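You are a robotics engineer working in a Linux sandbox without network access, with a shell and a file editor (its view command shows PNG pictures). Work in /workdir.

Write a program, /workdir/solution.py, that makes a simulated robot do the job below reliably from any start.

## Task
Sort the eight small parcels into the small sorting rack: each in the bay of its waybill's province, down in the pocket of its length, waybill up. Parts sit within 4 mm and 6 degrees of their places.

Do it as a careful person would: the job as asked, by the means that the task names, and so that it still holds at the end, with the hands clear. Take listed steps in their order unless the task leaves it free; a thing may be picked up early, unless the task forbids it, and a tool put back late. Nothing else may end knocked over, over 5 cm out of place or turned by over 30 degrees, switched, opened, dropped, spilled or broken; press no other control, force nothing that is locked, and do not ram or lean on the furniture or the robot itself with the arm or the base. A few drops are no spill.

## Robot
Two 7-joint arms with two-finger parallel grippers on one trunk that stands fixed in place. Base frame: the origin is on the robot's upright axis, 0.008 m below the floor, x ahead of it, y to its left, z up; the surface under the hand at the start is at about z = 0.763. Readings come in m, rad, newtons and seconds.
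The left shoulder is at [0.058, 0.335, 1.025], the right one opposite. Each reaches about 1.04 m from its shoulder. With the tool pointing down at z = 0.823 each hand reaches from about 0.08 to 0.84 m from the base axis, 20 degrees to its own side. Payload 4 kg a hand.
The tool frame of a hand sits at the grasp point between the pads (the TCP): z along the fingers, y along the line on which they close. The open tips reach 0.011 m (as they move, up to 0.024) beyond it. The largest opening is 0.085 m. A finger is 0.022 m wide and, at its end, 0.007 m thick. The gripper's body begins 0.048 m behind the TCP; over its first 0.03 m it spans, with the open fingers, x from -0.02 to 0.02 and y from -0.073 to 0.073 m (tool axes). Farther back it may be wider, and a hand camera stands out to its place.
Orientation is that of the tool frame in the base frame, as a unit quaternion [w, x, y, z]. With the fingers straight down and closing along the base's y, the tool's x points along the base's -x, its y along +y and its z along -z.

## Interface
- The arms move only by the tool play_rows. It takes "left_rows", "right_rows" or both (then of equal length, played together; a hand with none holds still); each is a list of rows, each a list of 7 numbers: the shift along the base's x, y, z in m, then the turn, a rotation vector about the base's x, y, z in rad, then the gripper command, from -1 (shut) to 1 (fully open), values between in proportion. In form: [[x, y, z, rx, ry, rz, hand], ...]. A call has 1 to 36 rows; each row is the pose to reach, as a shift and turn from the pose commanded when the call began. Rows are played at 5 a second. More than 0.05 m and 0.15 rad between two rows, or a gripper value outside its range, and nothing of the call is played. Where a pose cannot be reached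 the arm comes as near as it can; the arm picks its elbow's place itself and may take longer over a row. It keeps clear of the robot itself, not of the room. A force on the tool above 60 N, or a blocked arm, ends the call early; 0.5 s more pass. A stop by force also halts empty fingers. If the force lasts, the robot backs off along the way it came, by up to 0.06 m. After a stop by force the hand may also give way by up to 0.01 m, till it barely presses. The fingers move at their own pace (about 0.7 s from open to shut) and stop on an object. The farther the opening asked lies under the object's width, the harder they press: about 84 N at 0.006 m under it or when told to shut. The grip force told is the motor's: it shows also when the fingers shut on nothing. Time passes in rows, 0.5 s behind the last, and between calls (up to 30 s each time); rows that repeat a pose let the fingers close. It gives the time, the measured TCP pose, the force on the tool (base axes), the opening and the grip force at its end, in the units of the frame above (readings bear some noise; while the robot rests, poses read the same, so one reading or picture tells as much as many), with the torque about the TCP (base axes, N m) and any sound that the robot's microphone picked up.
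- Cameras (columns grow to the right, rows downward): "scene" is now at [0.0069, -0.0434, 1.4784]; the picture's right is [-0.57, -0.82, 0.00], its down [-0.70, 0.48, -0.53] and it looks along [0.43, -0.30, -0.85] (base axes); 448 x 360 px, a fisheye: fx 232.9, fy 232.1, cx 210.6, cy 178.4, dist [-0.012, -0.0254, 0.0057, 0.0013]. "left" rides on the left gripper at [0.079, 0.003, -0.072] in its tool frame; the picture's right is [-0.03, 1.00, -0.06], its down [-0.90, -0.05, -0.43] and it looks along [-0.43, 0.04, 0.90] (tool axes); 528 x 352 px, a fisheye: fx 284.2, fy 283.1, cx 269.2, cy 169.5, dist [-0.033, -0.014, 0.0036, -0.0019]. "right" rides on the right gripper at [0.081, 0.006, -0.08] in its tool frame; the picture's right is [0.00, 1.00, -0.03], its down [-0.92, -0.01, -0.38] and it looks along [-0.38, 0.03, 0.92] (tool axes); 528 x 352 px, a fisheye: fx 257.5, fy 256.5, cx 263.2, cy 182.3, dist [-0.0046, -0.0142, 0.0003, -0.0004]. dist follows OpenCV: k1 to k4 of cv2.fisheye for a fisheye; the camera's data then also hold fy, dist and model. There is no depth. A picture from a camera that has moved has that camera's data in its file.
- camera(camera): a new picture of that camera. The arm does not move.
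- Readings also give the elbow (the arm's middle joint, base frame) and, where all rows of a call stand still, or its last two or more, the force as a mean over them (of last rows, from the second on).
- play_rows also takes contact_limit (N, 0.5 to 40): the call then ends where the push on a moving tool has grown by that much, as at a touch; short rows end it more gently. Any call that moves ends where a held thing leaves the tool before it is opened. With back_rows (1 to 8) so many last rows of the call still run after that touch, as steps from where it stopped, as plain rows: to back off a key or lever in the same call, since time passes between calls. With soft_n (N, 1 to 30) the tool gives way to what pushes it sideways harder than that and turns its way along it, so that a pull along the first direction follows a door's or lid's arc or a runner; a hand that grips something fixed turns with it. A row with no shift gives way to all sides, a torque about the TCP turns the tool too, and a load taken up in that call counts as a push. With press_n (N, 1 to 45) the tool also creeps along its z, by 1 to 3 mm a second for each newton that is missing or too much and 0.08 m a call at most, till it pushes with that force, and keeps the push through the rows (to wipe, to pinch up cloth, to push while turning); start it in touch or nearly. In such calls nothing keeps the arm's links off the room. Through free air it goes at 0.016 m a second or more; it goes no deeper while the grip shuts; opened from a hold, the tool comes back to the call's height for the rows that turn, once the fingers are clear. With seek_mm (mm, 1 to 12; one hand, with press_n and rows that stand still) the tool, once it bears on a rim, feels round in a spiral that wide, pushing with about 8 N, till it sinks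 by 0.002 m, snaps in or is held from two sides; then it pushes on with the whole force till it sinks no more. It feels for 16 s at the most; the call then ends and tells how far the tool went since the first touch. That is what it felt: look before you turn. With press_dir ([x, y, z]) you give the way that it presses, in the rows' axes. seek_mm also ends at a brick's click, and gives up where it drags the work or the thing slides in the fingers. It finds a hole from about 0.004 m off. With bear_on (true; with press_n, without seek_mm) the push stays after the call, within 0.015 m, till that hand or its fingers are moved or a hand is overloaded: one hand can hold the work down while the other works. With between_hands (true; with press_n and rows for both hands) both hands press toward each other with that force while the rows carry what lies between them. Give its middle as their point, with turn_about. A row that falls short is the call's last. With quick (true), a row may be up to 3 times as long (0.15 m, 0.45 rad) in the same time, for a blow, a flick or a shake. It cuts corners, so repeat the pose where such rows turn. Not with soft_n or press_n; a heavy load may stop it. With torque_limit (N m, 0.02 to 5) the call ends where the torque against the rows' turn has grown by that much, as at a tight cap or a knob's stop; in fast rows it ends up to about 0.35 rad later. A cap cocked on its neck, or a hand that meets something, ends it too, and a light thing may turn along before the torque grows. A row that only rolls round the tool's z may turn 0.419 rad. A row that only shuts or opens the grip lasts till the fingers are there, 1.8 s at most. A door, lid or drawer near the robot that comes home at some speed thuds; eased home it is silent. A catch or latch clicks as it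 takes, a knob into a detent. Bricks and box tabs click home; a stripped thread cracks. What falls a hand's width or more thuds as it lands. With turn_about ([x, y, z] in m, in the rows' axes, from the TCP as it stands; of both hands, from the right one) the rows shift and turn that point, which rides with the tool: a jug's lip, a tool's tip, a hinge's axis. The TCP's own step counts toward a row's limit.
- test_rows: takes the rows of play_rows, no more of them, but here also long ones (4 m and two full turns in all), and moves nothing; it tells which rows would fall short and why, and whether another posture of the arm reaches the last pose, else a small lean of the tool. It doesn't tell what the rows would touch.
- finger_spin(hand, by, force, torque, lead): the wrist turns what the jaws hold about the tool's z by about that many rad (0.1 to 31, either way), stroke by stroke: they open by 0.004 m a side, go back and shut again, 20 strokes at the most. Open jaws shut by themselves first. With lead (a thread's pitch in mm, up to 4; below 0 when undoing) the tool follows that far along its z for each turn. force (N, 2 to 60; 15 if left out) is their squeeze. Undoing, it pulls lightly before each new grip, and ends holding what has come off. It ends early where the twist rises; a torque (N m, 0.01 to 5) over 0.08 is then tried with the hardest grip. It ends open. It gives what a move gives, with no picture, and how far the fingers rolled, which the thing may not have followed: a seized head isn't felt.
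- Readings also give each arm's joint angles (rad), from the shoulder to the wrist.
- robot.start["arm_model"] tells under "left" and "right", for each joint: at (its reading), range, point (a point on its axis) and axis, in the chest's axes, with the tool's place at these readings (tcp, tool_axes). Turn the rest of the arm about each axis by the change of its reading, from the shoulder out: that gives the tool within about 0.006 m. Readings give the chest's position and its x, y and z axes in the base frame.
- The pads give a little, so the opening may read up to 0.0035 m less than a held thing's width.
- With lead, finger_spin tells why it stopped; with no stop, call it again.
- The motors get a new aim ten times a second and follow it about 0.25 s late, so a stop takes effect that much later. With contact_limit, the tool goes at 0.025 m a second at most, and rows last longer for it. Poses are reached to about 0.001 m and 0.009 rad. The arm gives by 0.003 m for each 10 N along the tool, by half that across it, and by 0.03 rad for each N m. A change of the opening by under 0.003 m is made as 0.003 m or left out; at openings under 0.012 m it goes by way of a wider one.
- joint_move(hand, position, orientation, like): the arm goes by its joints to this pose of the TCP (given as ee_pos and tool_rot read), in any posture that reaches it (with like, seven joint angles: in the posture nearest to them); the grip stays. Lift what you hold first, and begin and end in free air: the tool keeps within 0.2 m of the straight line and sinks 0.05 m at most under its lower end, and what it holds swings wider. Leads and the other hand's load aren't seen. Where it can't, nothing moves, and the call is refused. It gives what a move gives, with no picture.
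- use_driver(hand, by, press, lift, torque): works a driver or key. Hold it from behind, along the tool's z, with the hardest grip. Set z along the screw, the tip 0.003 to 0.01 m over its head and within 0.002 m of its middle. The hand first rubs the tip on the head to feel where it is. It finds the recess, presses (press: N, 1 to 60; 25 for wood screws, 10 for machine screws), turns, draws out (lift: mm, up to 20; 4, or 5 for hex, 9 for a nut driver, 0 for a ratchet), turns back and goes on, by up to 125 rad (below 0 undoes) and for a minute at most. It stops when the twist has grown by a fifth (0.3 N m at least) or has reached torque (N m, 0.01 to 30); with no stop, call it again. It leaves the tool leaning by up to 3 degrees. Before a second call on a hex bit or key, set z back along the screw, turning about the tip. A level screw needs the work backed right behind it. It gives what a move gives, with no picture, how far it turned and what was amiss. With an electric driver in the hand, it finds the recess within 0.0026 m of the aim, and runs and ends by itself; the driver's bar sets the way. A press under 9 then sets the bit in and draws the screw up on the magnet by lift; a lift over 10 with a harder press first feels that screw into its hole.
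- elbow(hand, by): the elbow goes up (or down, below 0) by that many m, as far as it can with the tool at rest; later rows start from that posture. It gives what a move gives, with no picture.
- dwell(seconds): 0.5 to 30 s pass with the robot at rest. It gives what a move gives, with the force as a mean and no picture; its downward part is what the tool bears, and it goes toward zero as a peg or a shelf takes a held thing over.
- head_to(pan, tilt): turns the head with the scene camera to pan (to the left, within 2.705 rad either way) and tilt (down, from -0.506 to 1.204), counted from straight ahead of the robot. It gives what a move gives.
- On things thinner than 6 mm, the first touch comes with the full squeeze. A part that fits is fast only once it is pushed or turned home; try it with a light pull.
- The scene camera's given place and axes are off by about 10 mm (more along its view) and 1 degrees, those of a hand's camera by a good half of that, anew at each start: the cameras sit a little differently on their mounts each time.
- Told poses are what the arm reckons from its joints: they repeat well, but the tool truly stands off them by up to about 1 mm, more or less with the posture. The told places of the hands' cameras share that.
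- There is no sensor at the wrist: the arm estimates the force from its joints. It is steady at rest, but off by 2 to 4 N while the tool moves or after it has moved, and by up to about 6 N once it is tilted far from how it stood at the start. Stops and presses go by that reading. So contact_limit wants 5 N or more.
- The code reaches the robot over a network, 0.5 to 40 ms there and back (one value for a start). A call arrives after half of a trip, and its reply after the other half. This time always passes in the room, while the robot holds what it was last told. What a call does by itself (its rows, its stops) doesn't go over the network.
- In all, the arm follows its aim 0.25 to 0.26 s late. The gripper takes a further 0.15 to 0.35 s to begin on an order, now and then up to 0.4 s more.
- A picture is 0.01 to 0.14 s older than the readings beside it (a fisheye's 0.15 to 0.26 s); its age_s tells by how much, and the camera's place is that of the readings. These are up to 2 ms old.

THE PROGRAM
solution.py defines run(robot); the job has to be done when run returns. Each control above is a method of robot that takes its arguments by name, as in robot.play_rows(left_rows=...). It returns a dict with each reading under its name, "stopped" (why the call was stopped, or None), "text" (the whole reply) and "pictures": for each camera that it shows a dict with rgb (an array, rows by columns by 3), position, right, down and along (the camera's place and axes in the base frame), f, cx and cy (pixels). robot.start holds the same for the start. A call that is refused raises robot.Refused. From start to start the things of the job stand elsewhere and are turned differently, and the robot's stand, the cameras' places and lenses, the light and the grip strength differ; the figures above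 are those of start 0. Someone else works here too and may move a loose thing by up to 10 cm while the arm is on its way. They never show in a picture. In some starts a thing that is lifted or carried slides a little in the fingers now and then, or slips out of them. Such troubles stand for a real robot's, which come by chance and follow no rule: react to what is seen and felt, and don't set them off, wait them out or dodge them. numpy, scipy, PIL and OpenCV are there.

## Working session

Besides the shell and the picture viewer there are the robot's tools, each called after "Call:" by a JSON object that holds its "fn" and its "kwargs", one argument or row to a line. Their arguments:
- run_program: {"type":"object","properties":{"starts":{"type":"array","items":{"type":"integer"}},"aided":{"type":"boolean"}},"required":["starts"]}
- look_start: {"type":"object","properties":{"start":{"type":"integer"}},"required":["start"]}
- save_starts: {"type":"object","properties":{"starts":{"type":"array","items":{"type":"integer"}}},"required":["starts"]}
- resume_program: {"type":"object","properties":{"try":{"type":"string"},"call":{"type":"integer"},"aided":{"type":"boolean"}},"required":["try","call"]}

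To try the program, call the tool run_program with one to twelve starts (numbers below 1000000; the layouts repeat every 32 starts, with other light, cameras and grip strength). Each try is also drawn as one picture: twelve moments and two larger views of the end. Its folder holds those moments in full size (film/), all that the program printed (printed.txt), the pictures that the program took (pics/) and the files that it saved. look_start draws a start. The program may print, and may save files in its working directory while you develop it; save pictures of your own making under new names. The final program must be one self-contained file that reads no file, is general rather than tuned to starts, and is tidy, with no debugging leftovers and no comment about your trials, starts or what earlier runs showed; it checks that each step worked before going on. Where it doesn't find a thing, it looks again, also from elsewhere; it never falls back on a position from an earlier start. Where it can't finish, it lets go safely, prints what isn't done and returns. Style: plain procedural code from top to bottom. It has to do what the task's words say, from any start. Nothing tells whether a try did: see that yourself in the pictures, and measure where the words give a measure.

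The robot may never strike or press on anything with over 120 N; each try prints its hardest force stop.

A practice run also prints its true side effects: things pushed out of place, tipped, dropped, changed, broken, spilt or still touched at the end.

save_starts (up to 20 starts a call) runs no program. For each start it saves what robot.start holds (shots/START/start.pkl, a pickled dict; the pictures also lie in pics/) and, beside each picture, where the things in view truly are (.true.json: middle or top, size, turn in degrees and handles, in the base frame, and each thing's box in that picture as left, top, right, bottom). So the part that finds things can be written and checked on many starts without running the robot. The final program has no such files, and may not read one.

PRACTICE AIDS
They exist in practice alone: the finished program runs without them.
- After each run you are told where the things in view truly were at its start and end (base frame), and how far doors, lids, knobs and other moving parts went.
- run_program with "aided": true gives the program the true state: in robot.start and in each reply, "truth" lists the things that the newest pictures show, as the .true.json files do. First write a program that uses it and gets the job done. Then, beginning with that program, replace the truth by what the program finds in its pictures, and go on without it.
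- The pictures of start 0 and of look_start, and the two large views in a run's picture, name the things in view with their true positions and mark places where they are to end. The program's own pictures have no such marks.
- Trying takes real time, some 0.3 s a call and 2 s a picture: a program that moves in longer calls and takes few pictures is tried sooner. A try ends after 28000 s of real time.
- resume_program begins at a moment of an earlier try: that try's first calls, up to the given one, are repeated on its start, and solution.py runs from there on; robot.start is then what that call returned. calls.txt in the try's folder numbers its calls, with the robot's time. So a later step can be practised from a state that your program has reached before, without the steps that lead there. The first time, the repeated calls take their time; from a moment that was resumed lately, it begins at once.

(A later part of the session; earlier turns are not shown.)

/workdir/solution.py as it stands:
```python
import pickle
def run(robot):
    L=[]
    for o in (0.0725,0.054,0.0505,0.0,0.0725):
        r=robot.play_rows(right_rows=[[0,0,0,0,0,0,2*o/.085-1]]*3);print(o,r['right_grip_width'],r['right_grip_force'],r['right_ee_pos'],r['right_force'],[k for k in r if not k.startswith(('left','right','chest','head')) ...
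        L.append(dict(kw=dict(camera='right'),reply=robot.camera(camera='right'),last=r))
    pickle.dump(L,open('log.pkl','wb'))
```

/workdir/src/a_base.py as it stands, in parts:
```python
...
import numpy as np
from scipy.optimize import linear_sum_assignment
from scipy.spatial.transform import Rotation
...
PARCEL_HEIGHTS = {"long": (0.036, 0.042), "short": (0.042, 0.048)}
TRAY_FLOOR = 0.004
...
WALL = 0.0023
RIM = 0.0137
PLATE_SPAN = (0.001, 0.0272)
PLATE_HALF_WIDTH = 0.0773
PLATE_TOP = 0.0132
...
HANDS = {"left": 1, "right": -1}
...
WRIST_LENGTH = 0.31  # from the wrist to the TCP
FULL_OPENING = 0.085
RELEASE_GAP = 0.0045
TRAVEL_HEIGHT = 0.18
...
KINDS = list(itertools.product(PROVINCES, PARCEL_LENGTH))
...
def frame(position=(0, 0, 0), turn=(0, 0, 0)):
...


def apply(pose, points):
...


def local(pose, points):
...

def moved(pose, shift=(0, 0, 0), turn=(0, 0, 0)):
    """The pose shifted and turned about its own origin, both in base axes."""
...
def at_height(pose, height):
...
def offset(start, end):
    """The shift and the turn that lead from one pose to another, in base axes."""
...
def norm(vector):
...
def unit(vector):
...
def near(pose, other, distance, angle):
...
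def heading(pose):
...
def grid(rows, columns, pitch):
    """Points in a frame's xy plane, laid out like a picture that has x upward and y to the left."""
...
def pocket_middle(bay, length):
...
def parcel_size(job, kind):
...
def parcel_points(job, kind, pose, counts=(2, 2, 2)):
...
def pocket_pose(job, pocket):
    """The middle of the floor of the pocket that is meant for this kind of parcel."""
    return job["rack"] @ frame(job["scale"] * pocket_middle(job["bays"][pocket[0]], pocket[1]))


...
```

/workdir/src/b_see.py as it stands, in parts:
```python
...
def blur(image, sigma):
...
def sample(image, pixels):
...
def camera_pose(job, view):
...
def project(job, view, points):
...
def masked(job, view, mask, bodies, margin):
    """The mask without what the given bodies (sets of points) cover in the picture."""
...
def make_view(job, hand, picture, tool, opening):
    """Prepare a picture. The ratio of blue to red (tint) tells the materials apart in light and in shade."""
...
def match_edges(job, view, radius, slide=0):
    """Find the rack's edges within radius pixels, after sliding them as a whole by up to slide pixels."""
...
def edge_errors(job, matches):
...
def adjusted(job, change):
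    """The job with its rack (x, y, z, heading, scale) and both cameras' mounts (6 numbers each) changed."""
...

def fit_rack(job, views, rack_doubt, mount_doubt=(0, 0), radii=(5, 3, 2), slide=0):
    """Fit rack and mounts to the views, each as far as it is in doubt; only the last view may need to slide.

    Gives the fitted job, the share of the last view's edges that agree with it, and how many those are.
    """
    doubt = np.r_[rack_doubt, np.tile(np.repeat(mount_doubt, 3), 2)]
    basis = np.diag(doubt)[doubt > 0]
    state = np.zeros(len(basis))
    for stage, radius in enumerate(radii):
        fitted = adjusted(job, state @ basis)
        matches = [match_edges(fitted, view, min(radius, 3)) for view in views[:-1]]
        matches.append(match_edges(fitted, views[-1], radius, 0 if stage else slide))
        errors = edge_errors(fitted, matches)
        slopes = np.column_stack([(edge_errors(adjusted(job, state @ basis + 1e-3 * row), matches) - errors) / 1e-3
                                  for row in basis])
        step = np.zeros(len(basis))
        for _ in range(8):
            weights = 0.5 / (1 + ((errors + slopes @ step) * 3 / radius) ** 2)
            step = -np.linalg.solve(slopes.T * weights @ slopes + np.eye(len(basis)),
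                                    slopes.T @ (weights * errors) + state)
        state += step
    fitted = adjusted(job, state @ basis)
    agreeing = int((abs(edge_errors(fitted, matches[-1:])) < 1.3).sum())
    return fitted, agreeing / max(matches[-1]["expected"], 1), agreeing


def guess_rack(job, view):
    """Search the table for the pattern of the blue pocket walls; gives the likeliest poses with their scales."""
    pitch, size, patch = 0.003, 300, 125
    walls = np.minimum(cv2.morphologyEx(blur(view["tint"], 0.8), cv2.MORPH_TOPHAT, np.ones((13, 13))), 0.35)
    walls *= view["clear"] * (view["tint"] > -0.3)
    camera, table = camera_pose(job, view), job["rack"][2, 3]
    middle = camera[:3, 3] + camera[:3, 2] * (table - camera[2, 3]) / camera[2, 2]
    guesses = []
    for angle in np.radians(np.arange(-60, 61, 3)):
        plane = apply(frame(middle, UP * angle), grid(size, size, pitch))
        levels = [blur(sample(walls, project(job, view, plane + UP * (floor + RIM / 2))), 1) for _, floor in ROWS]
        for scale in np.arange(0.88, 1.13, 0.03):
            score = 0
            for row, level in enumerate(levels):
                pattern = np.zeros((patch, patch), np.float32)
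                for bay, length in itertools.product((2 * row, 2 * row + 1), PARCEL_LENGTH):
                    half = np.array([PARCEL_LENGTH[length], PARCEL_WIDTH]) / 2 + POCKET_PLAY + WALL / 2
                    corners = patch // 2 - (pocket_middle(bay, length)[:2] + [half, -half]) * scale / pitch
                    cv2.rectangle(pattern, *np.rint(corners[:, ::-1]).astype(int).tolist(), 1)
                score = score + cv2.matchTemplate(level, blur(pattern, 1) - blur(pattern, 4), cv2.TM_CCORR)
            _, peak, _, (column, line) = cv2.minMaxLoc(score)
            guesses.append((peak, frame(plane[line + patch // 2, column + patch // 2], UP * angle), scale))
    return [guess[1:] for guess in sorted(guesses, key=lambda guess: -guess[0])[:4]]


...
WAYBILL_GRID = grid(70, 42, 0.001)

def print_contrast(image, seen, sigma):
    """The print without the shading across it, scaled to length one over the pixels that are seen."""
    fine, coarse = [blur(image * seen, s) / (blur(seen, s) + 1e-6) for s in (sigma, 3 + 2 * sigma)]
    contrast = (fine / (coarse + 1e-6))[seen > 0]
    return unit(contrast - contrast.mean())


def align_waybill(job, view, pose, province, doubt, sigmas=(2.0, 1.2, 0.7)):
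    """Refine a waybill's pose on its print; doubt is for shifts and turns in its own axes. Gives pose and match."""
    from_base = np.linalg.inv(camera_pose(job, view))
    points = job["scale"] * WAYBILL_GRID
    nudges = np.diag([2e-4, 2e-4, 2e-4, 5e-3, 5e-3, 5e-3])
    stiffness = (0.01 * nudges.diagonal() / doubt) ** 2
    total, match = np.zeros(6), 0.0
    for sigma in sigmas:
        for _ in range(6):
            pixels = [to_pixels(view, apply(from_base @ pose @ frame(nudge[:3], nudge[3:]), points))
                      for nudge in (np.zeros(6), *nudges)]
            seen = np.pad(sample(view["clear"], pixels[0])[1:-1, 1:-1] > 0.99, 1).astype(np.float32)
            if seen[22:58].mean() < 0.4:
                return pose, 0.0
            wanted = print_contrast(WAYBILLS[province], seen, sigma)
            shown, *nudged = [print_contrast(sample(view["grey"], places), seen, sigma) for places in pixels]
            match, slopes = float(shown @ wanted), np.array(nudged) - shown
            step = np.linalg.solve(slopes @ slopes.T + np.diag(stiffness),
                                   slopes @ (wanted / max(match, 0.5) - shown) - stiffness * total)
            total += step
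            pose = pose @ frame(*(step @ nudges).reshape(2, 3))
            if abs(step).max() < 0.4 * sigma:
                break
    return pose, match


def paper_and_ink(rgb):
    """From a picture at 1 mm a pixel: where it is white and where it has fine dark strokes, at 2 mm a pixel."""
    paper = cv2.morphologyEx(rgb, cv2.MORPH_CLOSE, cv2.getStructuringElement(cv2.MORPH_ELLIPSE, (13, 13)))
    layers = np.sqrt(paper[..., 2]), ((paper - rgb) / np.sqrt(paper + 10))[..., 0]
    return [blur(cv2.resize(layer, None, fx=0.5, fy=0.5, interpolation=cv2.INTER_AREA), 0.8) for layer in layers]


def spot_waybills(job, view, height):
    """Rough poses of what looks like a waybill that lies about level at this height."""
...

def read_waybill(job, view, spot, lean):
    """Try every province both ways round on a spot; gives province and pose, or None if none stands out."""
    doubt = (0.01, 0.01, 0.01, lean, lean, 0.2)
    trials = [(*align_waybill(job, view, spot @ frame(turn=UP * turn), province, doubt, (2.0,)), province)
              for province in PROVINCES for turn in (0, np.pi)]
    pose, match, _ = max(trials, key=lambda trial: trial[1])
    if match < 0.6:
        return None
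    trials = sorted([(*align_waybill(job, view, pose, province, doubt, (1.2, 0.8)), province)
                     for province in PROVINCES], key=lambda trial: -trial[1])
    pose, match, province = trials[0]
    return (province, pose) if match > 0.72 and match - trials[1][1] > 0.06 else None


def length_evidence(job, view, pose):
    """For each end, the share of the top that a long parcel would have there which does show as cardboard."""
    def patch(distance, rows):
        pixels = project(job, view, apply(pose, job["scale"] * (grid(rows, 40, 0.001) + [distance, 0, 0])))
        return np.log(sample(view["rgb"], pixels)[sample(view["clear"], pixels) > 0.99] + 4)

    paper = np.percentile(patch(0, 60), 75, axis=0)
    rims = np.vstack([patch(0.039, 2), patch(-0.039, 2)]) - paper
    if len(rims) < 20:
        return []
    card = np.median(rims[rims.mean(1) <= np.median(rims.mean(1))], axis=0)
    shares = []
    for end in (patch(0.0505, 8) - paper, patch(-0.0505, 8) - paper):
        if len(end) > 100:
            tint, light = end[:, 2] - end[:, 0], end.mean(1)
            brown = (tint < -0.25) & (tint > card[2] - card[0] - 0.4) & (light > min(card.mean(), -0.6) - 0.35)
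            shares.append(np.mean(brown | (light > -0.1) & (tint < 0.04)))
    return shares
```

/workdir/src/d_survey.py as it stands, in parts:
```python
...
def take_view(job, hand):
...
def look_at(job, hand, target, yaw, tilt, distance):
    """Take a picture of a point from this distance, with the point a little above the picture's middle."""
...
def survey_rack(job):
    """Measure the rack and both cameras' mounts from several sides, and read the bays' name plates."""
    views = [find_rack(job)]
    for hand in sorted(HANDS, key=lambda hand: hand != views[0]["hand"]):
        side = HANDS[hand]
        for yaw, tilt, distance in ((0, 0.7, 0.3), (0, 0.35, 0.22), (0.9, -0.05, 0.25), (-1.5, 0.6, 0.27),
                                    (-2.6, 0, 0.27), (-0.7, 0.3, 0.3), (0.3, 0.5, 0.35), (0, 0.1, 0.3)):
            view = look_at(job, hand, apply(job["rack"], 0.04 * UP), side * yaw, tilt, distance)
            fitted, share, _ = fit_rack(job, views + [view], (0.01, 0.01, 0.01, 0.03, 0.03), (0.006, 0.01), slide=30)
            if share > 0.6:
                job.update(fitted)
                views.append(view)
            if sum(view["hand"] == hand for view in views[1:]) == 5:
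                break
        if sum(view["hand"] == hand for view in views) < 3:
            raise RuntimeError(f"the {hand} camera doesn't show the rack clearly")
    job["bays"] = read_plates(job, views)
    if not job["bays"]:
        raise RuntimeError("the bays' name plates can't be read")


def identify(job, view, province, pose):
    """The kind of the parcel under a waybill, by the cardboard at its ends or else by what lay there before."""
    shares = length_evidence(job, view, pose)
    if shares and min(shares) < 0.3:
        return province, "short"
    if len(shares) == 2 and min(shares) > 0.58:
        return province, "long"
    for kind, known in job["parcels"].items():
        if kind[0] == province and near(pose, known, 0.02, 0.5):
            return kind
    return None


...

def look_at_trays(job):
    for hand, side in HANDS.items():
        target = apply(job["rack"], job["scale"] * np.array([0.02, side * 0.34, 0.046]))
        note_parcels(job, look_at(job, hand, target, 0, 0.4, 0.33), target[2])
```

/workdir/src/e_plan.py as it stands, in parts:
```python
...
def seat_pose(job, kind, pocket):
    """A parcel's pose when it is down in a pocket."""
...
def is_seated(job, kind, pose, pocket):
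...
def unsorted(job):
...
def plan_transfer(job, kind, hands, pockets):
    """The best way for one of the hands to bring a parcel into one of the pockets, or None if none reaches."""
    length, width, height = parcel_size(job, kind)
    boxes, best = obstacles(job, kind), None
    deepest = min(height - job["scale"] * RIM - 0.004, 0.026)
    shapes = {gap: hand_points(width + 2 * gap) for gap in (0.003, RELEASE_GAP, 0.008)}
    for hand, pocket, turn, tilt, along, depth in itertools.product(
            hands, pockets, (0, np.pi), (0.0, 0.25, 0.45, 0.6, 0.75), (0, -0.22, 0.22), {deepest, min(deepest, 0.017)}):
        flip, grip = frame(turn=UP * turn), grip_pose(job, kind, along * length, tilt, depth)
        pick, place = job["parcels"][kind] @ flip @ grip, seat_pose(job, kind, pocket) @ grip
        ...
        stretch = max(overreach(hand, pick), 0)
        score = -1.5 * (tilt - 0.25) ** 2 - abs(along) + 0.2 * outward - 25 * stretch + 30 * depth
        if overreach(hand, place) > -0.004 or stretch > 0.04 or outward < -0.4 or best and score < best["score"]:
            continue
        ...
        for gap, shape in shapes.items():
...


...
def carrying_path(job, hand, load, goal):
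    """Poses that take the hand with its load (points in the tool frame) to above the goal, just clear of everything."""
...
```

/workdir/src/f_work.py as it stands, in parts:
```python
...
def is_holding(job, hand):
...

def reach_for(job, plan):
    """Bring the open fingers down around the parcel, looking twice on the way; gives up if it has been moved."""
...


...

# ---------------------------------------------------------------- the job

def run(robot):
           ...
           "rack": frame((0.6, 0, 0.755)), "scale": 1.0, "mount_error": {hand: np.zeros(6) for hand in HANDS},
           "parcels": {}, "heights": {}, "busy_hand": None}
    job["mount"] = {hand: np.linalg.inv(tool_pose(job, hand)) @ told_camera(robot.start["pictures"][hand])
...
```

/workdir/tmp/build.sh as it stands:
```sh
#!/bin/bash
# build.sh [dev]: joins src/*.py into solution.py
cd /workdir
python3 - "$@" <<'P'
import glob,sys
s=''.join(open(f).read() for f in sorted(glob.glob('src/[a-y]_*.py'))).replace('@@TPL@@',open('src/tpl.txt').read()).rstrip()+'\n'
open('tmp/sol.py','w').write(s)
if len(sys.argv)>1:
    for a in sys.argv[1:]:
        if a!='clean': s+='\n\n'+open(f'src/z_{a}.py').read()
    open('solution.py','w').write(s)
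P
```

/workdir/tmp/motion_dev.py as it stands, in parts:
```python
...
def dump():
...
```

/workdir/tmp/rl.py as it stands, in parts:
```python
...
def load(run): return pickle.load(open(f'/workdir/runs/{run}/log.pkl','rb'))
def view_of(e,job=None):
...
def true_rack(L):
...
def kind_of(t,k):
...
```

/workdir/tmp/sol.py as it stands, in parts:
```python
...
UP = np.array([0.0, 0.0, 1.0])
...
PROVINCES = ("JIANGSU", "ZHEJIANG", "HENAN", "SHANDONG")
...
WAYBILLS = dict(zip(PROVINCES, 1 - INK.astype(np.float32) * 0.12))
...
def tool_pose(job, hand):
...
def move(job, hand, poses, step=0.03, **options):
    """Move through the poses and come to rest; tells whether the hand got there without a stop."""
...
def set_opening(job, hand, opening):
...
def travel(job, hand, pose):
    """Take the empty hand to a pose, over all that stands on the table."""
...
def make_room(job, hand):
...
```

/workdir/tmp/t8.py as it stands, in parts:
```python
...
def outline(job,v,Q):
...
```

View /workdir/tmp/a.png

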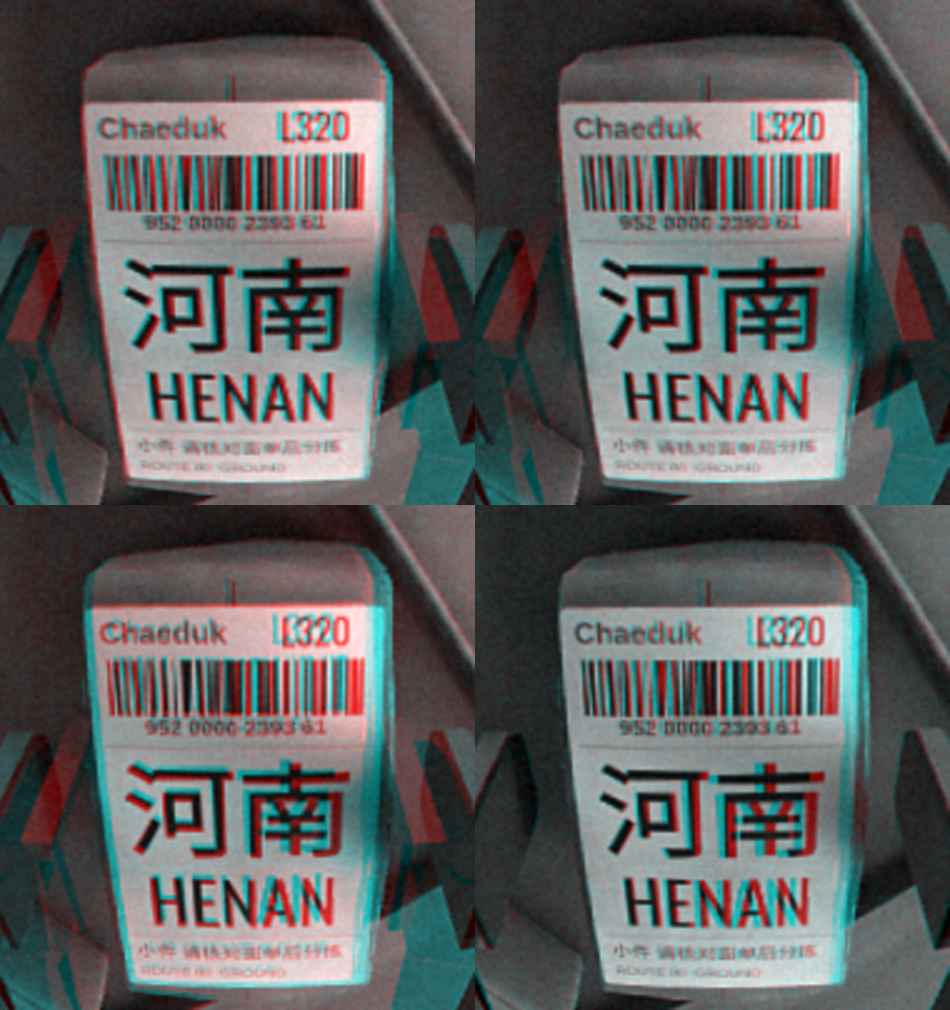

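```bash
cd /workdir && python3 - <<'E'
s=open('src/b_see.py').read()
a=s.index('def print_contrast');b=s.index('def paper_and_ink')
s=s[:a]+'''def print_contrast(image, seen, sigma):
    """The print without the shading across it, scaled to length one over the pixels that are seen."""
    weight = seen.astype(np.float32)
    fine, coarse = [(blur(image * weight, s) + 1e-6) / (blur(weight, s) + 1e-6) for s in (sigma, 3 + 2 * sigma)]
    contrast = fine / coarse - np.mean((fine / coarse)[seen])
    return contrast / (norm(contrast[seen]) + 1e-9)


def align_waybill(job, view, pose, province, lean, squeeze=1e-5, sigmas=(2.0, 1.2, 0.7)):
    """Refine a waybill's pose on its print, as far as it may lean and be squeezed narrower; gives pose and match."""
    camera = camera_pose(job, view)[:3, 3]
    grey = blur(view["grey"], 0.0004 * view["lens"]["f"] / max(norm(camera - pose[:3, 3]), 0.05))
    stiffness = (0.005 / np.array([0.01, 0.01, 0.01, lean, lean, 0.2, squeeze])) ** 2
    total, match = np.zeros(7), 0.0
    for sigma in sigmas:
        for _ in range(8):
            points = job["scale"] * WAYBILL_GRID * [1, 1 + total[6], 1]
            pixels, rays = project(job, view, apply(pose, points)), points - local(pose, camera)
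            seen = np.pad(sample(view["clear"], pixels)[1:-1, 1:-1] > 0.99, 1)
            if seen[22:58].mean() < 0.4 or rays[0, 0, 2] > -0.02:
                return pose, 0.0
            wanted, shown = [print_contrast(image, seen, sigma) for image in (WAYBILLS[province], sample(grey, pixels))]
            match = float(shown[seen] @ wanted[seen])
            slope = np.dstack(np.gradient(wanted, -0.001 * job["scale"]))
            slope = np.dstack([slope, -(slope * rays[..., :2]).sum(2) / rays[..., 2]])
            inner = cv2.erode(seen.astype(np.uint8), None) > 0
            slopes = np.dstack([slope, np.cross(points, slope), slope[..., 1] * points[..., 1]])[inner]
            step = np.linalg.solve(slopes.T @ slopes + np.diag(stiffness),
                                   slopes.T @ (wanted - shown / max(match, 0.5))[inner] - stiffness * total)
            total += step
            pose = pose @ frame(step[:3], step[3:6])
            if norm(slopes @ step) < 0.01 * sigma:
                break
    return pose, match


'''+s[b:]
s=s.replace('''    doubt = (0.01, 0.01, 0.01, lean, lean, 0.2)
''','').replace('province, doubt, (2.0,))','province, lean, sigmas=(2.0,))').replace('province, doubt, (1.2, 0.8))','province, lean, sigmas=(1.2, 0.8))')
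open('src/b_see.py','w').write(s)
E
cd tmp; ./build.sh; cat > t10.py <<'E'
from rl import *
import os
np.set_printoptions(precision=2)
def cases():
  if os.path.exists('cases.pkl'): return pickle.load(open('cases.pkl','rb'))
  C=[]
  for run in ('009_start0','009_start15','007_start1'):
    L=load(run);R,k=true_rack(L)
    for e in L[40:]:
      if e['name']=='camera' and (e['chain'].startswith(('grip_parcel','reach_for')) or run[2]=='7' and e['n'] in(42,44,56)):
        job=dict(L[-1]['job'],scale=k);h=e['kw']['camera'];T=tool_pose({'readings':e['last']},h)
        t=min([t for t in e['reply']['truth'] if 'small p' in t['name']],key=lambda t:norm(T[:2,3]-t['centre'][:2]))
        if t['tilt']==0: C.append((run,'grip' if 'grip' in e['chain'] else 'look',job,h,e['reply']['pictures'][h],T,e['last'][h+'_grip_width'],t))
  for s in (0,4,7,11,20,26):
    L=pickle.load(open(f'../runs/005_start{s}/log.pkl','rb'));th=L.pop();job=pickle.load(open(f'job{s}.pkl','rb'))
    rk=[t for t in th if 'rack' in t['name']][0];job['scale']=(rk['size'][0]+rk['size'][1])/.63
    for p in L:
      if p['tag']=='parcel':
        t=min([t for t in p['truth'] if 'small p' in t['name']],key=lambda t:norm(p['tool'][0][:2]-t['centre'][:2]))
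        C.append((s,'look',job,p['hand'],p,frame(p['tool'][0],Rotation.from_matrix(p['tool'][1]).as_rotvec()),p['grip'],t))
  pickle.dump(C,open('cases.pkl','wb'));return C
if __name__=='__main__':
  E={};t0=time.time()
  for run,tag,job,h,pic,T,g,t in cases():
    v=make_view(job,h,pic,T,g);kd=kind_of(t,job['scale'])
    P=frame([*t['centre'][:2],t['foot_top_z'][1]],UP*np.radians(t['yaw']+90));fl=np.sign(T[:2,0]@P[:2,0])
    for name,lean,sq in (('level',1e-5,1e-5),('free',.3,1e-5),('squeeze',.3,.05)):
      Q,m=align_waybill(job,v,P,kd[0],lean,sq)
      d=np.linalg.inv(P)@Q;e=np.r_[d[:3,3]*1e3,np.degrees(Rotation.from_matrix(d[:3,:3]).as_rotvec()),m]
      E.setdefault((tag,name,fl),[]).append(e)
      if name=='level' and tag=='look': E.setdefault(('run',str(run),round(job['scale'],3)),[]).append(e*[fl,fl,1,1,1,1,1])
      if name=='squeeze': E.setdefault(('kind',kd[0],kd[1]),[]).append(e)
  for k in sorted(E): print(*k,len(E[k]),np.mean(E[k],0),np.std(E[k],0))
  print(time.time()-t0)
E
python3 t10.py
```

```text
grip free -1.0 9 [ 0.81  0.13  0.87 -0.29 -1.46 -0.29  0.96] [0.44 0.25 1.62 0.34 0.49 0.41 0.01]
grip free 1.0 8 [-0.58 -0.06  2.   -0.28  1.39  0.08  0.93] [0.8  0.55 1.59 0.54 0.34 0.38 0.01]
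grip level -1.0 9 [ 0.49  0.13  1.45 -0.   -0.   -0.19  0.96] [0.42 0.24 1.48 0.   0.   0.34 0.01]
grip level 1.0 8 [-0.31 -0.07  2.5  -0.    0.    0.03  0.93] [0.89 0.55 1.31 0.   0.   0.33 0.01]
grip squeeze -1.0 9 [ 0.18  0.14  2.11 -0.21 -0.04 -0.28  0.96] [0.53 0.25 1.34 0.35 0.49 0.42 0.01]
grip squeeze 1.0 8 [ 0.28 -0.09  3.78  0.08 -0.7   0.    0.94] [0.97 0.56 1.56 0.27 0.6  0.37 0.01]
kind HENAN long 12 [ 0.4   0.08  2.2   0.13 -0.82 -0.12  0.94] [0.78 0.35 2.1  0.29 0.34 0.38 0.01]
kind HENAN short 12 [-0.02 -0.06  2.09  0.06 -0.59 -0.29  0.94] [0.36 0.51 1.72 0.35 0.6  0.34 0.01]
kind JIANGSU long 12 [ 0.3  -0.28  2.5   0.11  0.09 -0.19  0.94] [0.57 0.42 1.25 0.55 0.43 0.3  0.01]
kind JIANGSU short 12 [-0.09  0.09  2.67 -0.07 -0.64 -0.04  0.95] [0.57 0.37 1.81 0.25 0.35 0.41 0.01]
kind SHANDONG long 12 [ 0.08 -0.03  2.22  0.04 -0.11 -0.36  0.95] [0.42 0.42 1.28 0.27 0.43 0.34 0.02]
kind SHANDONG short 12 [ 0.01 -0.07  2.45  0.   -0.21 -0.64  0.95] [0.67 0.37 1.41 0.85 0.47 0.37 0.01]
kind ZHEJIANG long 15 [ 0.46 -0.04  2.67  0.11 -0.82 -0.18  0.94] [0.79 0.34 1.46 0.44 0.48 0.39 0.01]
kind ZHEJIANG short 15 [-0.11 -0.03  2.57  0.33 -0.32  0.06  0.95] [0.6  0.45 1.44 0.6  0.49 0.32 0.01]
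look free -1.0 42 [ 0.01 -0.07  1.65  0.06 -0.37 -0.16  0.94] [0.59 0.37 1.11 0.61 0.28 0.44 0.01]
look free 1.0 43 [ 0.06 -0.04  2.55  0.18 -0.09 -0.28  0.95] [0.61 0.45 1.42 0.41 0.38 0.37 0.01]
look level -1.0 42 [-0.07 -0.07  1.91  0.   -0.   -0.16  0.94] [0.59 0.37 1.1  0.   0.   0.39 0.01]
look level 1.0 43 [ 0.05 -0.04  2.51  0.   -0.   -0.25  0.95] [0.62 0.45 1.38 0.   0.   0.36 0.01]
look squeeze -1.0 42 [ 0.01 -0.07  1.66  0.06 -0.35 -0.16  0.94] [0.57 0.36 1.31 0.61 0.5  0.43 0.01]
look squeeze 1.0 43 [ 0.21 -0.04  3.01  0.2  -0.56 -0.29  0.95] [0.66 0.46 1.49 0.42 0.55 0.36 0.01]
run 0 1.081 8 [-0.34  0.28  1.25  0.   -0.   -0.36  0.95] [0.47 0.41 0.19 0.   0.   0.28 0.01]
run 007_start1 0.944 3 [ 0.36  0.17  2.99  0.   -0.    0.24  0.94] [0.25 0.28 0.25 0.   0.   0.31 0.01]
run 009_start0 1.081 16 [-0.3   0.11  4.34  0.   -0.   -0.34  0.95] [0.59 0.34 0.45 0.   0.   0.27 0.01]
run 009_start15 1.067 18 [ 0.2   0.06  1.83 -0.   -0.   -0.17  0.95] [0.39 0.26 0.52 0.   0.   0.43 0.01]
run 11 0.987 8 [-0.44 -0.11  3.33  0.   -0.   -0.52  0.94] [0.64 0.54 0.22 0.   0.   0.37 0.02]
run 20 0.984 8 [ 0.4  -0.16  0.81 -0.   -0.    0.08  0.94] [0.43 0.29 0.28 0.   0.   0.17 0.01]
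run 26 1.025 8 [ 0.6   0.05  1.48  0.   -0.   -0.    0.94] [0.51 0.59 0.38 0.   0.   0.3  0.01]
run 4 0.922 8 [ 0.21  0.1   1.04  0.   -0.   -0.    0.94] [0.32 0.3  0.37 0.   0.   0.25 0.01]
run 7 0.97 8 [ 0.19 -0.43  1.66 -0.   -0.   -0.43  0.94] [0.64 0.28 0.46 0.   0.   0.23 0.01]
3.7538702487945557
```

```bash
cd /workdir/tmp && cp ../src/tpl.txt tpl_old.txt && cat > mktpl2.py <<'E'
exec(open('t8.py').read().split('for run in')[0])
from t10 import cases
import textwrap
np.set_printoptions(precision=2)
I=[]
for run,tag,job,h,pic,T,g,t in cases():
    if tag!='look': continue
    v=make_view(job,h,pic,T,g);k=job['scale'];kd=kind_of(t,k)
    P=frame([*t['centre'][:2],t['foot_top_z'][1]],UP*np.radians(t['yaw']+90));fl=np.sign(T[:2,0]@P[:2,0])
    Q,m=align_waybill(job,v,P,kd[0],1e-5)
    pts,nrm,d=outline(job,v,Q);W=apply(Q,k*(pts+d[:,None]*nrm));c=camera_pose(job,v)[:3,3]
    def res(x):
        F=Q@frame(x[:3],UP*x[3]);o=local(F,c);r=local(F,W)-o;hh=o-r*(o[2]/r[:,2:]);return ((hh/k-pts*[1,1+x[4],1])*nrm).sum(1)*1e3
    s=least_squares(res,np.zeros(5),loss='cauchy',f_scale=.15);Q2=Q@frame(s.x[:3],UP*s.x[3])
    if sample(v['clear'],project(job,v,apply(Q,k*grid(76,48,.001)))).min()<.9: continue
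    I.append(dict(job=job,v=v,Q=Q,kd=kd,fl=fl,asp=s.x[4],ok=np.percentile(abs(s.fun),90)<.3))
print(len(I),sum(i['ok'] for i in I),[ (np.median([i['asp'] for i in I if i['ok'] and i['fl']==f])*100) for f in (1,-1)])
def rect(i,Q):
    w=sample(i['v']['grey'],project(i['job'],i['v'],apply(Q,i['job']['scale']*grid(320,208,.00025))))
    inner=w[20:-20,20:-20];p=blur(cv2.morphologyEx(blur(inner,2),cv2.MORPH_CLOSE,np.ones((55,55))),12)
    return w/np.pad(p,20,'edge')
M=np.ones((320,208),bool);M[:22]=M[-22:]=0;M[:,:22]=M[:,-22:]=0;M[44:106]=0;M[:50,120:]=0
def bp(w):
    a=(blur(w,2.5)/blur(w,12))[M];a-=a.mean();return (a/a.std())[::3]
out=[];big=[]
for prov in PROVINCES:
    its=[i for i in I if i['kd'][0]==prov]
    for rnd in range(3):
        ref=bp(np.mean([rect(i,i['Q']) for i in its],0))
        for i in its:
            st=np.diag([2e-4,2e-4,1e-3,5e-3]);f=lambda d:i['Q']@frame(d[:3],UP*d[3])
            J=np.stack([(bp(rect(i,f(d)))-bp(rect(i,f(-d))))/2 for d in st],1)
            i['Q']=f(st@np.linalg.lstsq(J,ref-bp(rect(i,i['Q'])),rcond=None)[0])
    O=[outline(i['job'],i['v'],i['Q']) for i in its];pts,nrm,_=O[0];d=np.median([o[2] for o in O],0)
    def Rz(a): return Rotation.from_rotvec(UP*a).as_matrix()
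    s=least_squares(lambda q:(((pts+d[:,None]*nrm-[*q[:2],0])@Rz(q[2])/q[3]-pts)*nrm).sum(1)*1e3,[0,0,0,1],loss='cauchy',f_scale=.15);q=s.x
    print(prov,len(its),q*[1e3,1e3,57.3,100],np.median(abs(s.fun)).round(2))
    mean=np.mean([rect(i,i['Q']) for i in its],0);big.append(mean)
    G=(WAYBILL_GRID*q[3])@Rz(q[2]).T+[*q[:2],0]
    g=cv2.remap(blur(mean,1.0),(103.5-G[...,1]*4e3).astype(np.float32),(159.5-G[...,0]*4e3).astype(np.float32),cv2.INTER_CUBIC)
    out.append(np.clip((0.975-g)/0.84,0,1))
out=np.array(out);out[:,0]=out[:,-1]=0;out[:,:,0]=out[:,:,-1]=0
out[:,:22]=out[:,:22].mean(0);out[:,58:]=out[:,58:].mean(0)
out[:,7:16,3:39]=out[:,7:16,3:39].mean(2,keepdims=True)
a=np.round(out*7).astype(np.uint8);z=base64.b64encode(zlib.compress(a.tobytes(),9)).decode();print(len(z))
open('../src/tpl.txt','w').write('\n'.join(textwrap.wrap(z,110)))
cv2.imwrite('a.png',np.vstack([np.hstack([np.pad(cv2.resize(255-x*31,None,fx=4,fy=4,interpolation=0),20) for x in a]),np.clip(np.hstack(big)*240,0,255)]))
E
python3 mktpl2.py && ./build.sh && python3 t10.py | grep -v "^run"
```

```text
81 51 [np.float64(0.20084629974414042), np.float64(0.21135583005120348)]
JIANGSU 19 [ 0.   -0.01 -0.04 99.99] 0.04
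ZHEJIANG 22 [ 0.01  0.01 -0.01 99.85] 0.04
HENAN 20 [ -0.04   0.     0.14 100.14] 0.04
SHANDONG 20 [-0.01  0.03  0.11 99.89] 0.04
2272
grip free -1.0 9 [ 0.88  0.12  0.74 -0.28 -1.27 -0.28  0.96] [0.45 0.25 1.57 0.38 0.42 0.42 0.01]
grip free 1.0 8 [-0.64 -0.06  1.88 -0.35  1.28  0.13  0.93] [0.81 0.54 1.61 0.51 0.31 0.37 0.01]
grip level -1.0 9 [ 0.58  0.12  1.3  -0.   -0.   -0.18  0.96] [0.42 0.24 1.47 0.   0.   0.35 0.01]
grip level 1.0 8 [-0.37 -0.08  2.37 -0.    0.    0.06  0.93] [0.88 0.54 1.33 0.   0.   0.33 0.01]
grip squeeze -1.0 9 [ 0.22  0.14  2.03 -0.22  0.18 -0.27  0.96] [0.6  0.25 1.23 0.35 0.77 0.43 0.01]
grip squeeze 1.0 8 [ 0.07 -0.09  3.35 -0.   -0.5   0.05  0.94] [0.94 0.55 1.65 0.31 0.64 0.38 0.01]
kind HENAN long 12 [ 0.3   0.06  2.1  -0.04 -0.6  -0.09  0.95] [0.74 0.35 1.93 0.3  0.29 0.36 0.01]
kind HENAN short 12 [-0.16 -0.07  1.91 -0.04 -0.31 -0.19  0.94] [0.37 0.51 1.54 0.32 0.57 0.36 0.01]
kind JIANGSU long 12 [ 0.21 -0.29  2.11 -0.11  0.34 -0.19  0.95] [0.55 0.42 1.34 0.53 0.47 0.28 0.01]
kind JIANGSU short 12 [-0.27  0.08  2.16 -0.34 -0.19 -0.01  0.95] [0.52 0.38 1.63 0.3  0.37 0.37 0.01]
kind SHANDONG long 12 [ 0.16 -0.03  1.79 -0.03 -0.04 -0.39  0.95] [0.48 0.43 1.26 0.26 0.43 0.33 0.01]
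kind SHANDONG short 12 [-0.04 -0.06  2.12 -0.08 -0.23 -0.61  0.96] [0.68 0.35 1.42 0.84 0.58 0.39 0.01]
kind ZHEJIANG long 15 [ 0.45 -0.04  2.22  0.05 -0.77 -0.16  0.94] [0.73 0.34 1.46 0.4  0.5  0.4  0.01]
kind ZHEJIANG short 15 [-0.07 -0.02  2.16  0.22 -0.23  0.03  0.96] [0.65 0.46 1.43 0.54 0.73 0.31 0.01]
look free -1.0 42 [ 0.07 -0.08  1.49 -0.07 -0.13 -0.18  0.95] [0.6  0.37 1.08 0.57 0.25 0.43 0.01]
look free 1.0 43 [-0.02 -0.04  2.32  0.01 -0.23 -0.23  0.95] [0.61 0.45 1.43 0.45 0.38 0.37 0.01]
look level -1.0 42 [ 0.04 -0.08  1.59 -0.   -0.   -0.15  0.95] [0.59 0.36 1.06 0.   0.   0.38 0.01]
look level 1.0 43 [-0.06 -0.04  2.2   0.   -0.   -0.23  0.95] [0.61 0.45 1.4  0.   0.   0.35 0.01]
look squeeze -1.0 42 [ 0.1  -0.08  1.43 -0.07 -0.18 -0.18  0.95] [0.59 0.37 1.23 0.57 0.54 0.42 0.01]
look squeeze 1.0 43 [ 0.03 -0.04  2.49  0.03 -0.41 -0.24  0.95] [0.66 0.45 1.51 0.46 0.55 0.37 0.01]
3.464346408843994[ WARN:0@18.049] global loadsave.cpp:1063 imwrite_ Unsupported depth image for selected encoder is fallbacked to CV_8U.
```

```bash
cd /workdir && python3 - <<'E'
import re
def sub(f,a,b,cnt=1):
    s=open(f).read();assert a in s,(f,a);open(f,'w').write(s.replace(a,b))
def block(f,a,b,new):
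    s=open(f).read();i=s.index(a);j=s.index(b,i+1) if b else len(s);open(f,'w').write(s[:i]+new+s[j:])
sub('src/a_base.py','RIM = 0.0137\n','RIM = 0.0137\nPOCKET_DEPTH = 0.0157\n')
sub('src/a_base.py','''    return job["rack"] @ frame(job["scale"] * pocket_middle(job["bays"][pocket[0]], pocket[1]))''','''    middle = pocket_middle(job["bays"][pocket[0]], pocket[1])
    return job["rack"] @ frame(job["scale"] * (middle + UP * (RIM - POCKET_DEPTH)))''')
sub('src/a_base.py','from scipy.optimize','from scipy.linalg import block_diag\nfrom scipy.optimize')
# rack fit with a little freedom for each view
block('src/b_see.py','def fit_rack','def guess_rack','''def fit_rack(job, views, rack_doubt, mount_doubt=(1e-6, 1e-6), radii=(5, 3, 2), slide=0):
    """Fit rack and mounts to the views, each as far as it is in doubt; only the last view may need to slide.

    Gives the fitted job, the share of the last view's edges that agree with it, and how many those are.
    """
    doubt = np.r_[rack_doubt, np.tile(np.repeat(mount_doubt, 3), 2)]
    state = np.zeros(len(doubt))
    for stage, radius in enumerate(radii):
        fitted = adjusted(job, state * doubt)
        matches = [match_edges(fitted, view, min(radius, 3)) for view in views[:-1]]
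        matches.append(match_edges(fitted, views[-1], radius, 0 if stage else slide))
        errors = edge_errors(fitted, matches)
        slopes = np.column_stack([(edge_errors(adjusted(fitted, nudge), matches) - errors) / 1e-5
                                  for nudge in 1e-5 * np.eye(len(doubt))])
        arm_slopes = np.split((slopes[:, 5:11] + slopes[:, 11:]) * np.repeat(ARM_DOUBT, 3),
                              np.cumsum([len(match["points"]) for match in matches[:-1]], dtype=int))
        slopes = np.hstack([slopes * doubt, block_diag(*arm_slopes) * (len(views) > 1)])
        step, prior = np.zeros(slopes.shape[1]), np.pad(state, (0, 6 * len(views)))
        for _ in range(8):
            weights = 0.5 / (1 + ((errors + slopes @ step) * 3 / radius) ** 2)
            step = -np.linalg.solve(slopes.T * weights @ slopes + np.eye(len(step)),
                                    slopes.T @ (weights * errors) + prior)
        state += step[:len(state)]
    fitted = adjusted(job, state * doubt)
    agreeing = int((abs(edge_errors(fitted, matches[-1:])) < 1.5).sum())
    return fitted, agreeing / max(matches[-1]["expected"], 1), agreeing


''')
sub('src/a_base.py','FULL_OPENING = 0.085\n','ARM_DOUBT = (0.0005, 0.001)  # how far a hand may be shifted and turned from its reading\nFULL_OPENING = 0.085\n')
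block('src/b_see.py','def read_waybill','def length_evidence','''def read_waybill(job, view, spot):
    """Try every province both ways round on a spot; gives province and pose, or None if none stands out."""
    trials = [align_waybill(job, view, spot @ frame(turn=UP * turn), province, 0.1, sigmas=(2.0,))
              for province in PROVINCES for turn in (0, np.pi)]
    pose, match = max(trials, key=lambda trial: trial[1])
    if match < 0.6:
        return None
    trials = sorted([(*align_waybill(job, view, pose, province, 0.3, sigmas=(1.2, 0.8)), province)
                     for province in PROVINCES], key=lambda trial: -trial[1])
    pose, match, province = trials[0]
    if match < 0.72 or match - trials[1][1] < 0.06:
        return None
    level, level_match = align_waybill(job, view, frame(pose[:3, 3], UP * heading(pose)), province, 1e-5, sigmas=(0.8,))
    is_level = pose[2, 2] > 0.9992 or pose[2, 2] > 0.99 and level_match > match - 0.004
    return province, level if is_level else pose


''')
sub('src/d_survey.py','''            fitted, share, _ = fit_rack(job, views + [view], (0.01, 0.01, 0.01, 0.03, 0.03), (0.006, 0.01), slide=30)
''','''            fitted, share, _ = fit_rack(job, views + [view], (0.01, 0.01, 0.01, 0.03, 0.03), (0.006, 0.01),
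                                        radii=(7, 5, 3, 2), slide=30)
''')
sub('src/d_survey.py','''((0, 0.7, 0.3), (0, 0.35, 0.22), (0.9, -0.05, 0.25), (-1.5, 0.6, 0.27),
                                    (-2.6, 0, 0.27), (-0.7, 0.3, 0.3), (0.3, 0.5, 0.35), (0, 0.1, 0.3)):''','''((0, 0.4, 0.42), (0, 0.7, 0.3), (0, 0.35, 0.22), (0.9, -0.05, 0.25),
                                    (-1.5, 0.6, 0.27), (-2.6, 0, 0.27), (-0.7, 0.3, 0.3), (0, 0.1, 0.3)):''')
sub('src/d_survey.py','views[1:]) == 5','views[1:]) == 6')
block('src/d_survey.py','def identify',None,'''def track_rack(job, view):
    """Follow the rack, and what is in it, in a picture from close by; tells whether it shows."""
    fitted, share, count = fit_rack(job, [view], (0.001, 0.001, 0.0002, 0.002, 0))
    if share < 0.55:
        guesses = [job["rack"]] + [rack for rack, _ in guess_rack(job, view) if near(rack, job["rack"], 0.11, 0.6)]
        fitted, share, count = max([fit_rack(dict(job, rack=rack), [view], (0.02, 0.02, 0, 0.1, 0), radii=(7, 5, 3, 2),
                                             slide=30) for rack in guesses], key=lambda fit: fit[1] * fit[2])
        if share < 0.65 or count < 80:
            return False
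    change = fitted["rack"] @ np.linalg.inv(job["rack"])
    job["parcels"].update({kind: change @ job["parcels"][kind] for kind in set(KINDS) - set(unsorted(job))})
    job["rack"] = fitted["rack"]
    return True


def identify(job, view, province, pose):
    """The kind of the parcel under a waybill, by the cardboard at its ends or else by what lay there before."""
    shares = length_evidence(job, view, pose)
    if shares and min(shares) < 0.3:
        return province, "short"
    if len(shares) == 2 and min(shares) > 0.58:
        return province, "long"
    for kind, known in job["parcels"].items():
        if kind[0] == province and near(pose, known, 0.02, 0.5):
            return kind
    return None


def note_parcels(job, view, heights=()):
    """Note the parcels whose waybills show where they were last seen or at about these heights; gives their kinds."""
    seen = {}
    for spot in [*job["parcels"].values(), *(spot for height in heights for spot in spot_waybills(job, view, height))]:
        reading = read_waybill(job, view, spot)
        kind = reading and identify(job, view, *reading)
        if not kind or any(near(reading[1], pose, 0.025, np.pi) for pose in seen.values()):
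            continue
        pose, known = reading[1], job["parcels"].get(kind)
        seen[kind] = pose
        shift = offset(view["tool"], pose)[0]
        if known is None or not near(pose, known, 0.012, 0.15) or norm(shift * [1, 1, 0.3]) < 0.05:
            job["parcels"] = {other: place for other, place in job["parcels"].items()
                              if not near(place, pose, 0.025, np.pi)}
            job["parcels"][kind] = pose
    return list(seen)


def look_at_trays(job):
    for hand, side in HANDS.items():
        target = apply(job["rack"], job["scale"] * np.array([0.02, side * 0.34, 0.046]))
        note_parcels(job, look_at(job, hand, target, 0, 0.4, 0.33), [target[2]])

''')
sub('src/e_plan.py','job["scale"] * RIM - 0.004, 0.026)','job["scale"] * POCKET_DEPTH - 0.004, 0.027)')
sub('src/e_plan.py','(0.0, 0.25, 0.45, 0.6, 0.75)','(0.0, 0.2, 0.35, 0.5, 0.62, 0.75)')
sub('src/e_plan.py','(tilt - 0.25)','(tilt - 0.35)')
block('src/f_work.py','def reach_for','# ---------------------------------------------------------------- the job','''def raised(tool, rise):
    """The tool drawn up along the plane of its pads."""
    return moved(tool, rise * unit(UP - tool[2, 1] * tool[:3, 1]))


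def reach_for(job, plan):
    """Bring the open fingers around the parcel, looking on the way; gives the last view, or None if it has moved."""
    hand, kind = plan["hand"], plan["kind"]
    make_room(job, hand)
    job["opening"][hand] = plan["opening"]
    for rise in (0.07, 0.038, 0):
        expected = job["parcels"][kind]
        pick = expected @ plan["flip"] @ plan["grip"]
        if rise > 0.05:
            arrived = travel(job, hand, raised(pick, rise))
        else:
            arrived = move(job, hand, [raised(pick, 0.038), raised(pick, rise)], contact_limit=7)
        view = take_view(job, hand)
        if kind not in note_parcels(job, view, [expected[2, 3]]):
            job["parcels"].pop(kind, None)
            return None
        if not arrived or not near(job["parcels"][kind], expected, 0.012, 0.12) or kind not in unsorted(job):
            return None
    return view


def grip_parcel(job, hand, width):
    """Close the fingers just firmly enough, since a hard grip crushes the carton; tells whether they hold it."""
    set_opening(job, hand, width - job["squeeze"][hand])
    while job["readings"][hand + "_grip_force"] < GRIP_FORCE and job["squeeze"][hand] < 0.007:
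        if job["readings"][hand + "_grip_width"] < width - 0.003:
            job["squeeze"][hand] = FIRST_SQUEEZE
            return False
        job["squeeze"][hand] += 0.001
        set_opening(job, hand, width + 0.003)
        set_opening(job, hand, width - job["squeeze"][hand])
    return is_holding(job, hand)


def measure_held(job, view, kind, held, bias):
    """Find the waybill between the fingers, also if it has slid; gives its pose in the tool frame, or None."""
    for pitch, down, along in itertools.product((0, 0.25, -0.25), (0, 0.01), (0, 0.006, -0.006, 0.012, -0.012)):
        guess = view["tool"] @ held @ frame((along, 0, -down), (0, pitch, 0))
        pose, match = align_waybill(job, view, guess, kind[0], 0.3, 0.03)
        if match > 0.8:
            return np.linalg.inv(view["tool"]) @ pose @ bias
    return None


def put_in_pocket(job, plan, held, bias):
    """Carry the parcel over its pocket and lower it in; tells whether it is seen to sit on the pocket's floor."""
    hand, kind, pocket = plan["hand"], plan["kind"], plan["pocket"]
    goal = seat_pose(job, kind, pocket) @ plan["flip"] @ np.linalg.inv(held)
    if not move(job, hand, carrying_path(job, hand, parcel_points(job, kind, held, (7, 3, 2)), goal)):
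        return False
    correction, lowered = np.zeros(3), False
    for _ in range(16):
        view = take_view(job, hand)
        held = measure_held(job, view, kind, held, bias) if is_holding(job, hand) else None
        if held is None:
            return False
        tool = view["tool"]
        track_rack(job, dict(view, clear=masked(job, view, view["clear"],
                                                [parcel_points(job, kind, tool @ held, (7, 3, 2))], 3)))
        if is_seated(job, kind, tool @ held, pocket):
            job["parcels"][kind] = tool @ held
            return True
        if lowered:
            # Caught on a rim, the parcel tips toward the side on which there is room.
            correction = 0.5 * correction + 0.0017 * unit((tool @ held)[:3, 2] * [1, 1, 0])
        goal = moved(seat_pose(job, kind, pocket) @ plan["flip"] @ np.linalg.inv(held), correction)
        over_rim = moved(goal, UP * (job["scale"] * POCKET_DEPTH + 0.006))
        lowered = not lowered and near(tool, over_rim, 0.003, 0.04)
        if lowered:
            move(job, hand, [over_rim, moved(goal, -0.001 * UP)], contact_limit=6)
        else:
            height = max(tool[2, 3], over_rim[2, 3] + 0.008)
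            move(job, hand, [at_height(tool, height), at_height(over_rim, height), over_rim], step=0.015)
    return False


def let_go(job, hand):
    """Open the fingers a little and draw them out upward."""
    set_opening(job, hand, job["readings"][hand + "_grip_width"] + 2 * RELEASE_GAP)
    move(job, hand, [raised(tool_pose(job, hand), 0.05)], step=0.015)


def transfer(job, plan):
    """Try to bring one parcel into its pocket, and note where it is afterward."""
    hand, kind = plan["hand"], plan["kind"]
    view = reach_for(job, plan)
    if not view:
        return
    pose = job["parcels"].pop(kind)
    height = (pose[2, 3] - job["rack"][2, 3]) / job["scale"] - TRAY_FLOOR
    if abs(height - np.mean(PARCEL_HEIGHTS[kind[1]])) < 0.008:
        job["heights"].setdefault(kind, height)
    bias = np.linalg.inv(align_waybill(job, view, pose, kind[0], 0.3, 0.03)[0]) @ pose
    if grip_parcel(job, hand, parcel_size(job, kind)[1]) and not put_in_pocket(job, plan, np.linalg.inv(view["tool"]) @ pose, bias):
        print("LOST", kind, is_holding(job, hand))
        if is_holding(job, hand):
            move(job, hand, [at_height(tool_pose(job, hand), job["rack"][2, 3] + 0.03)], contact_limit=7)
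        let_go(job, hand)
        job["opening"][hand] = FULL_OPENING
        target = at_height(tool_pose(job, hand), job["rack"][2, 3] + 0.06)[:3, 3]
        for yaw, tilt in ((0, 0.4), (1.2, 0.9), (0, 0.9), (-1.2, 0.9), (0, 0)):
            if kind in note_parcels(job, look_at(job, hand, target, yaw, tilt, 0.3), target[2] + np.array([-0.01, 0.025, 0.06])):
                break
        return
    let_go(job, hand)
    note_parcels(job, take_view(job, hand))


''')
sub('src/f_work.py','"busy_hand": None}','"busy_hand": None, "squeeze": dict.fromkeys(HANDS, FIRST_SQUEEZE)}')
sub('src/f_work.py','''            look_at_trays(job)
''','''            look_at_trays(job)
        else:
            break
''')
sub('src/a_base.py','RELEASE_GAP','FIRST_SQUEEZE = 0.0016\nGRIP_FORCE = 9.0\nRELEASE_GAP')
E
tmp/build.sh log; cd tmp; cat > t11.py <<'E'
from rl import *
np.set_printoptions(precision=2)
for run in ('009_start0','009_start15','007_start1'):
  L=load(run);R,k=true_rack(L);C=[e for e in L if e['name']=='camera' and 'survey' in e['chain']];job=C[1]['job'];views=[view_of(C[0],job)];sh=[];t0=time.time()
  for e in C[1:]:
    v=view_of(e,job);f,s,_=fit_rack(job,views+[v],(0.01, 0.01, 0.01, 0.03, 0.03), (0.006, 0.01),radii=(7, 5, 3, 2), slide=30);sh.append(s)
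    if s>.6: job=f;views.append(v)
  print(run,np.array(sh),(job['rack']-R)[:3,3]*1e3,round((job['scale']/k-1)*100,2),round(time.time()-t0,1))
L=load('009_start15')
for n in (106,119,121,123):
  job=L[n]['job'];t0=time.time();s=note_parcels(job,view_of(L[n]),job['rack'][2,3]+np.array([.05,.085,.12]));print(n,[(k,np.degrees(np.arccos(job['parcels'][k][2,2])).round(1)) for k in s],time.time()-t0)
E
python3 t11.py
```

```text
009_start0 [0.95 0.96 0.86 0.94 0.87 0.41 0.92 0.85 0.87 0.94 0.92 0.94] [-0.56  0.03  0.15] 0.17 10.1
009_start15 [0.96 0.91 0.88 0.92 0.89 0.93 0.89 0.88 0.89 0.89] [-0.52  0.08  0.8 ] -0.15 7.6
007_start1 [0.94 0.95 0.94 0.96 0.94 0.95 0.97 0.86 0.93 0.95 0.93] [-0.98  0.07  0.47] 0.28 9.3
106 [(('HENAN', 'long'), np.float64(0.0)), (('ZHEJIANG', 'short'), np.float64(0.0)), (('JIANGSU', 'short'), np.float64(0.0)), (('SHANDONG', 'long'), np.float64(0.0)), (('JIANGSU', 'long'), np.float64(8.1))] 1.8154311180114746
119 [(('ZHEJIANG', 'short'), np.float64(0.0)), (('HENAN', 'long'), np.float64(11.2)), (('SHANDONG', 'short'), np.float64(0.0))] 2.3368477821350098
121 [(('HENAN', 'long'), np.float64(11.8))] 1.2803981304168701
123 [(('HENAN', 'long'), np.float64(11.5))] 1.7456159591674805
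```

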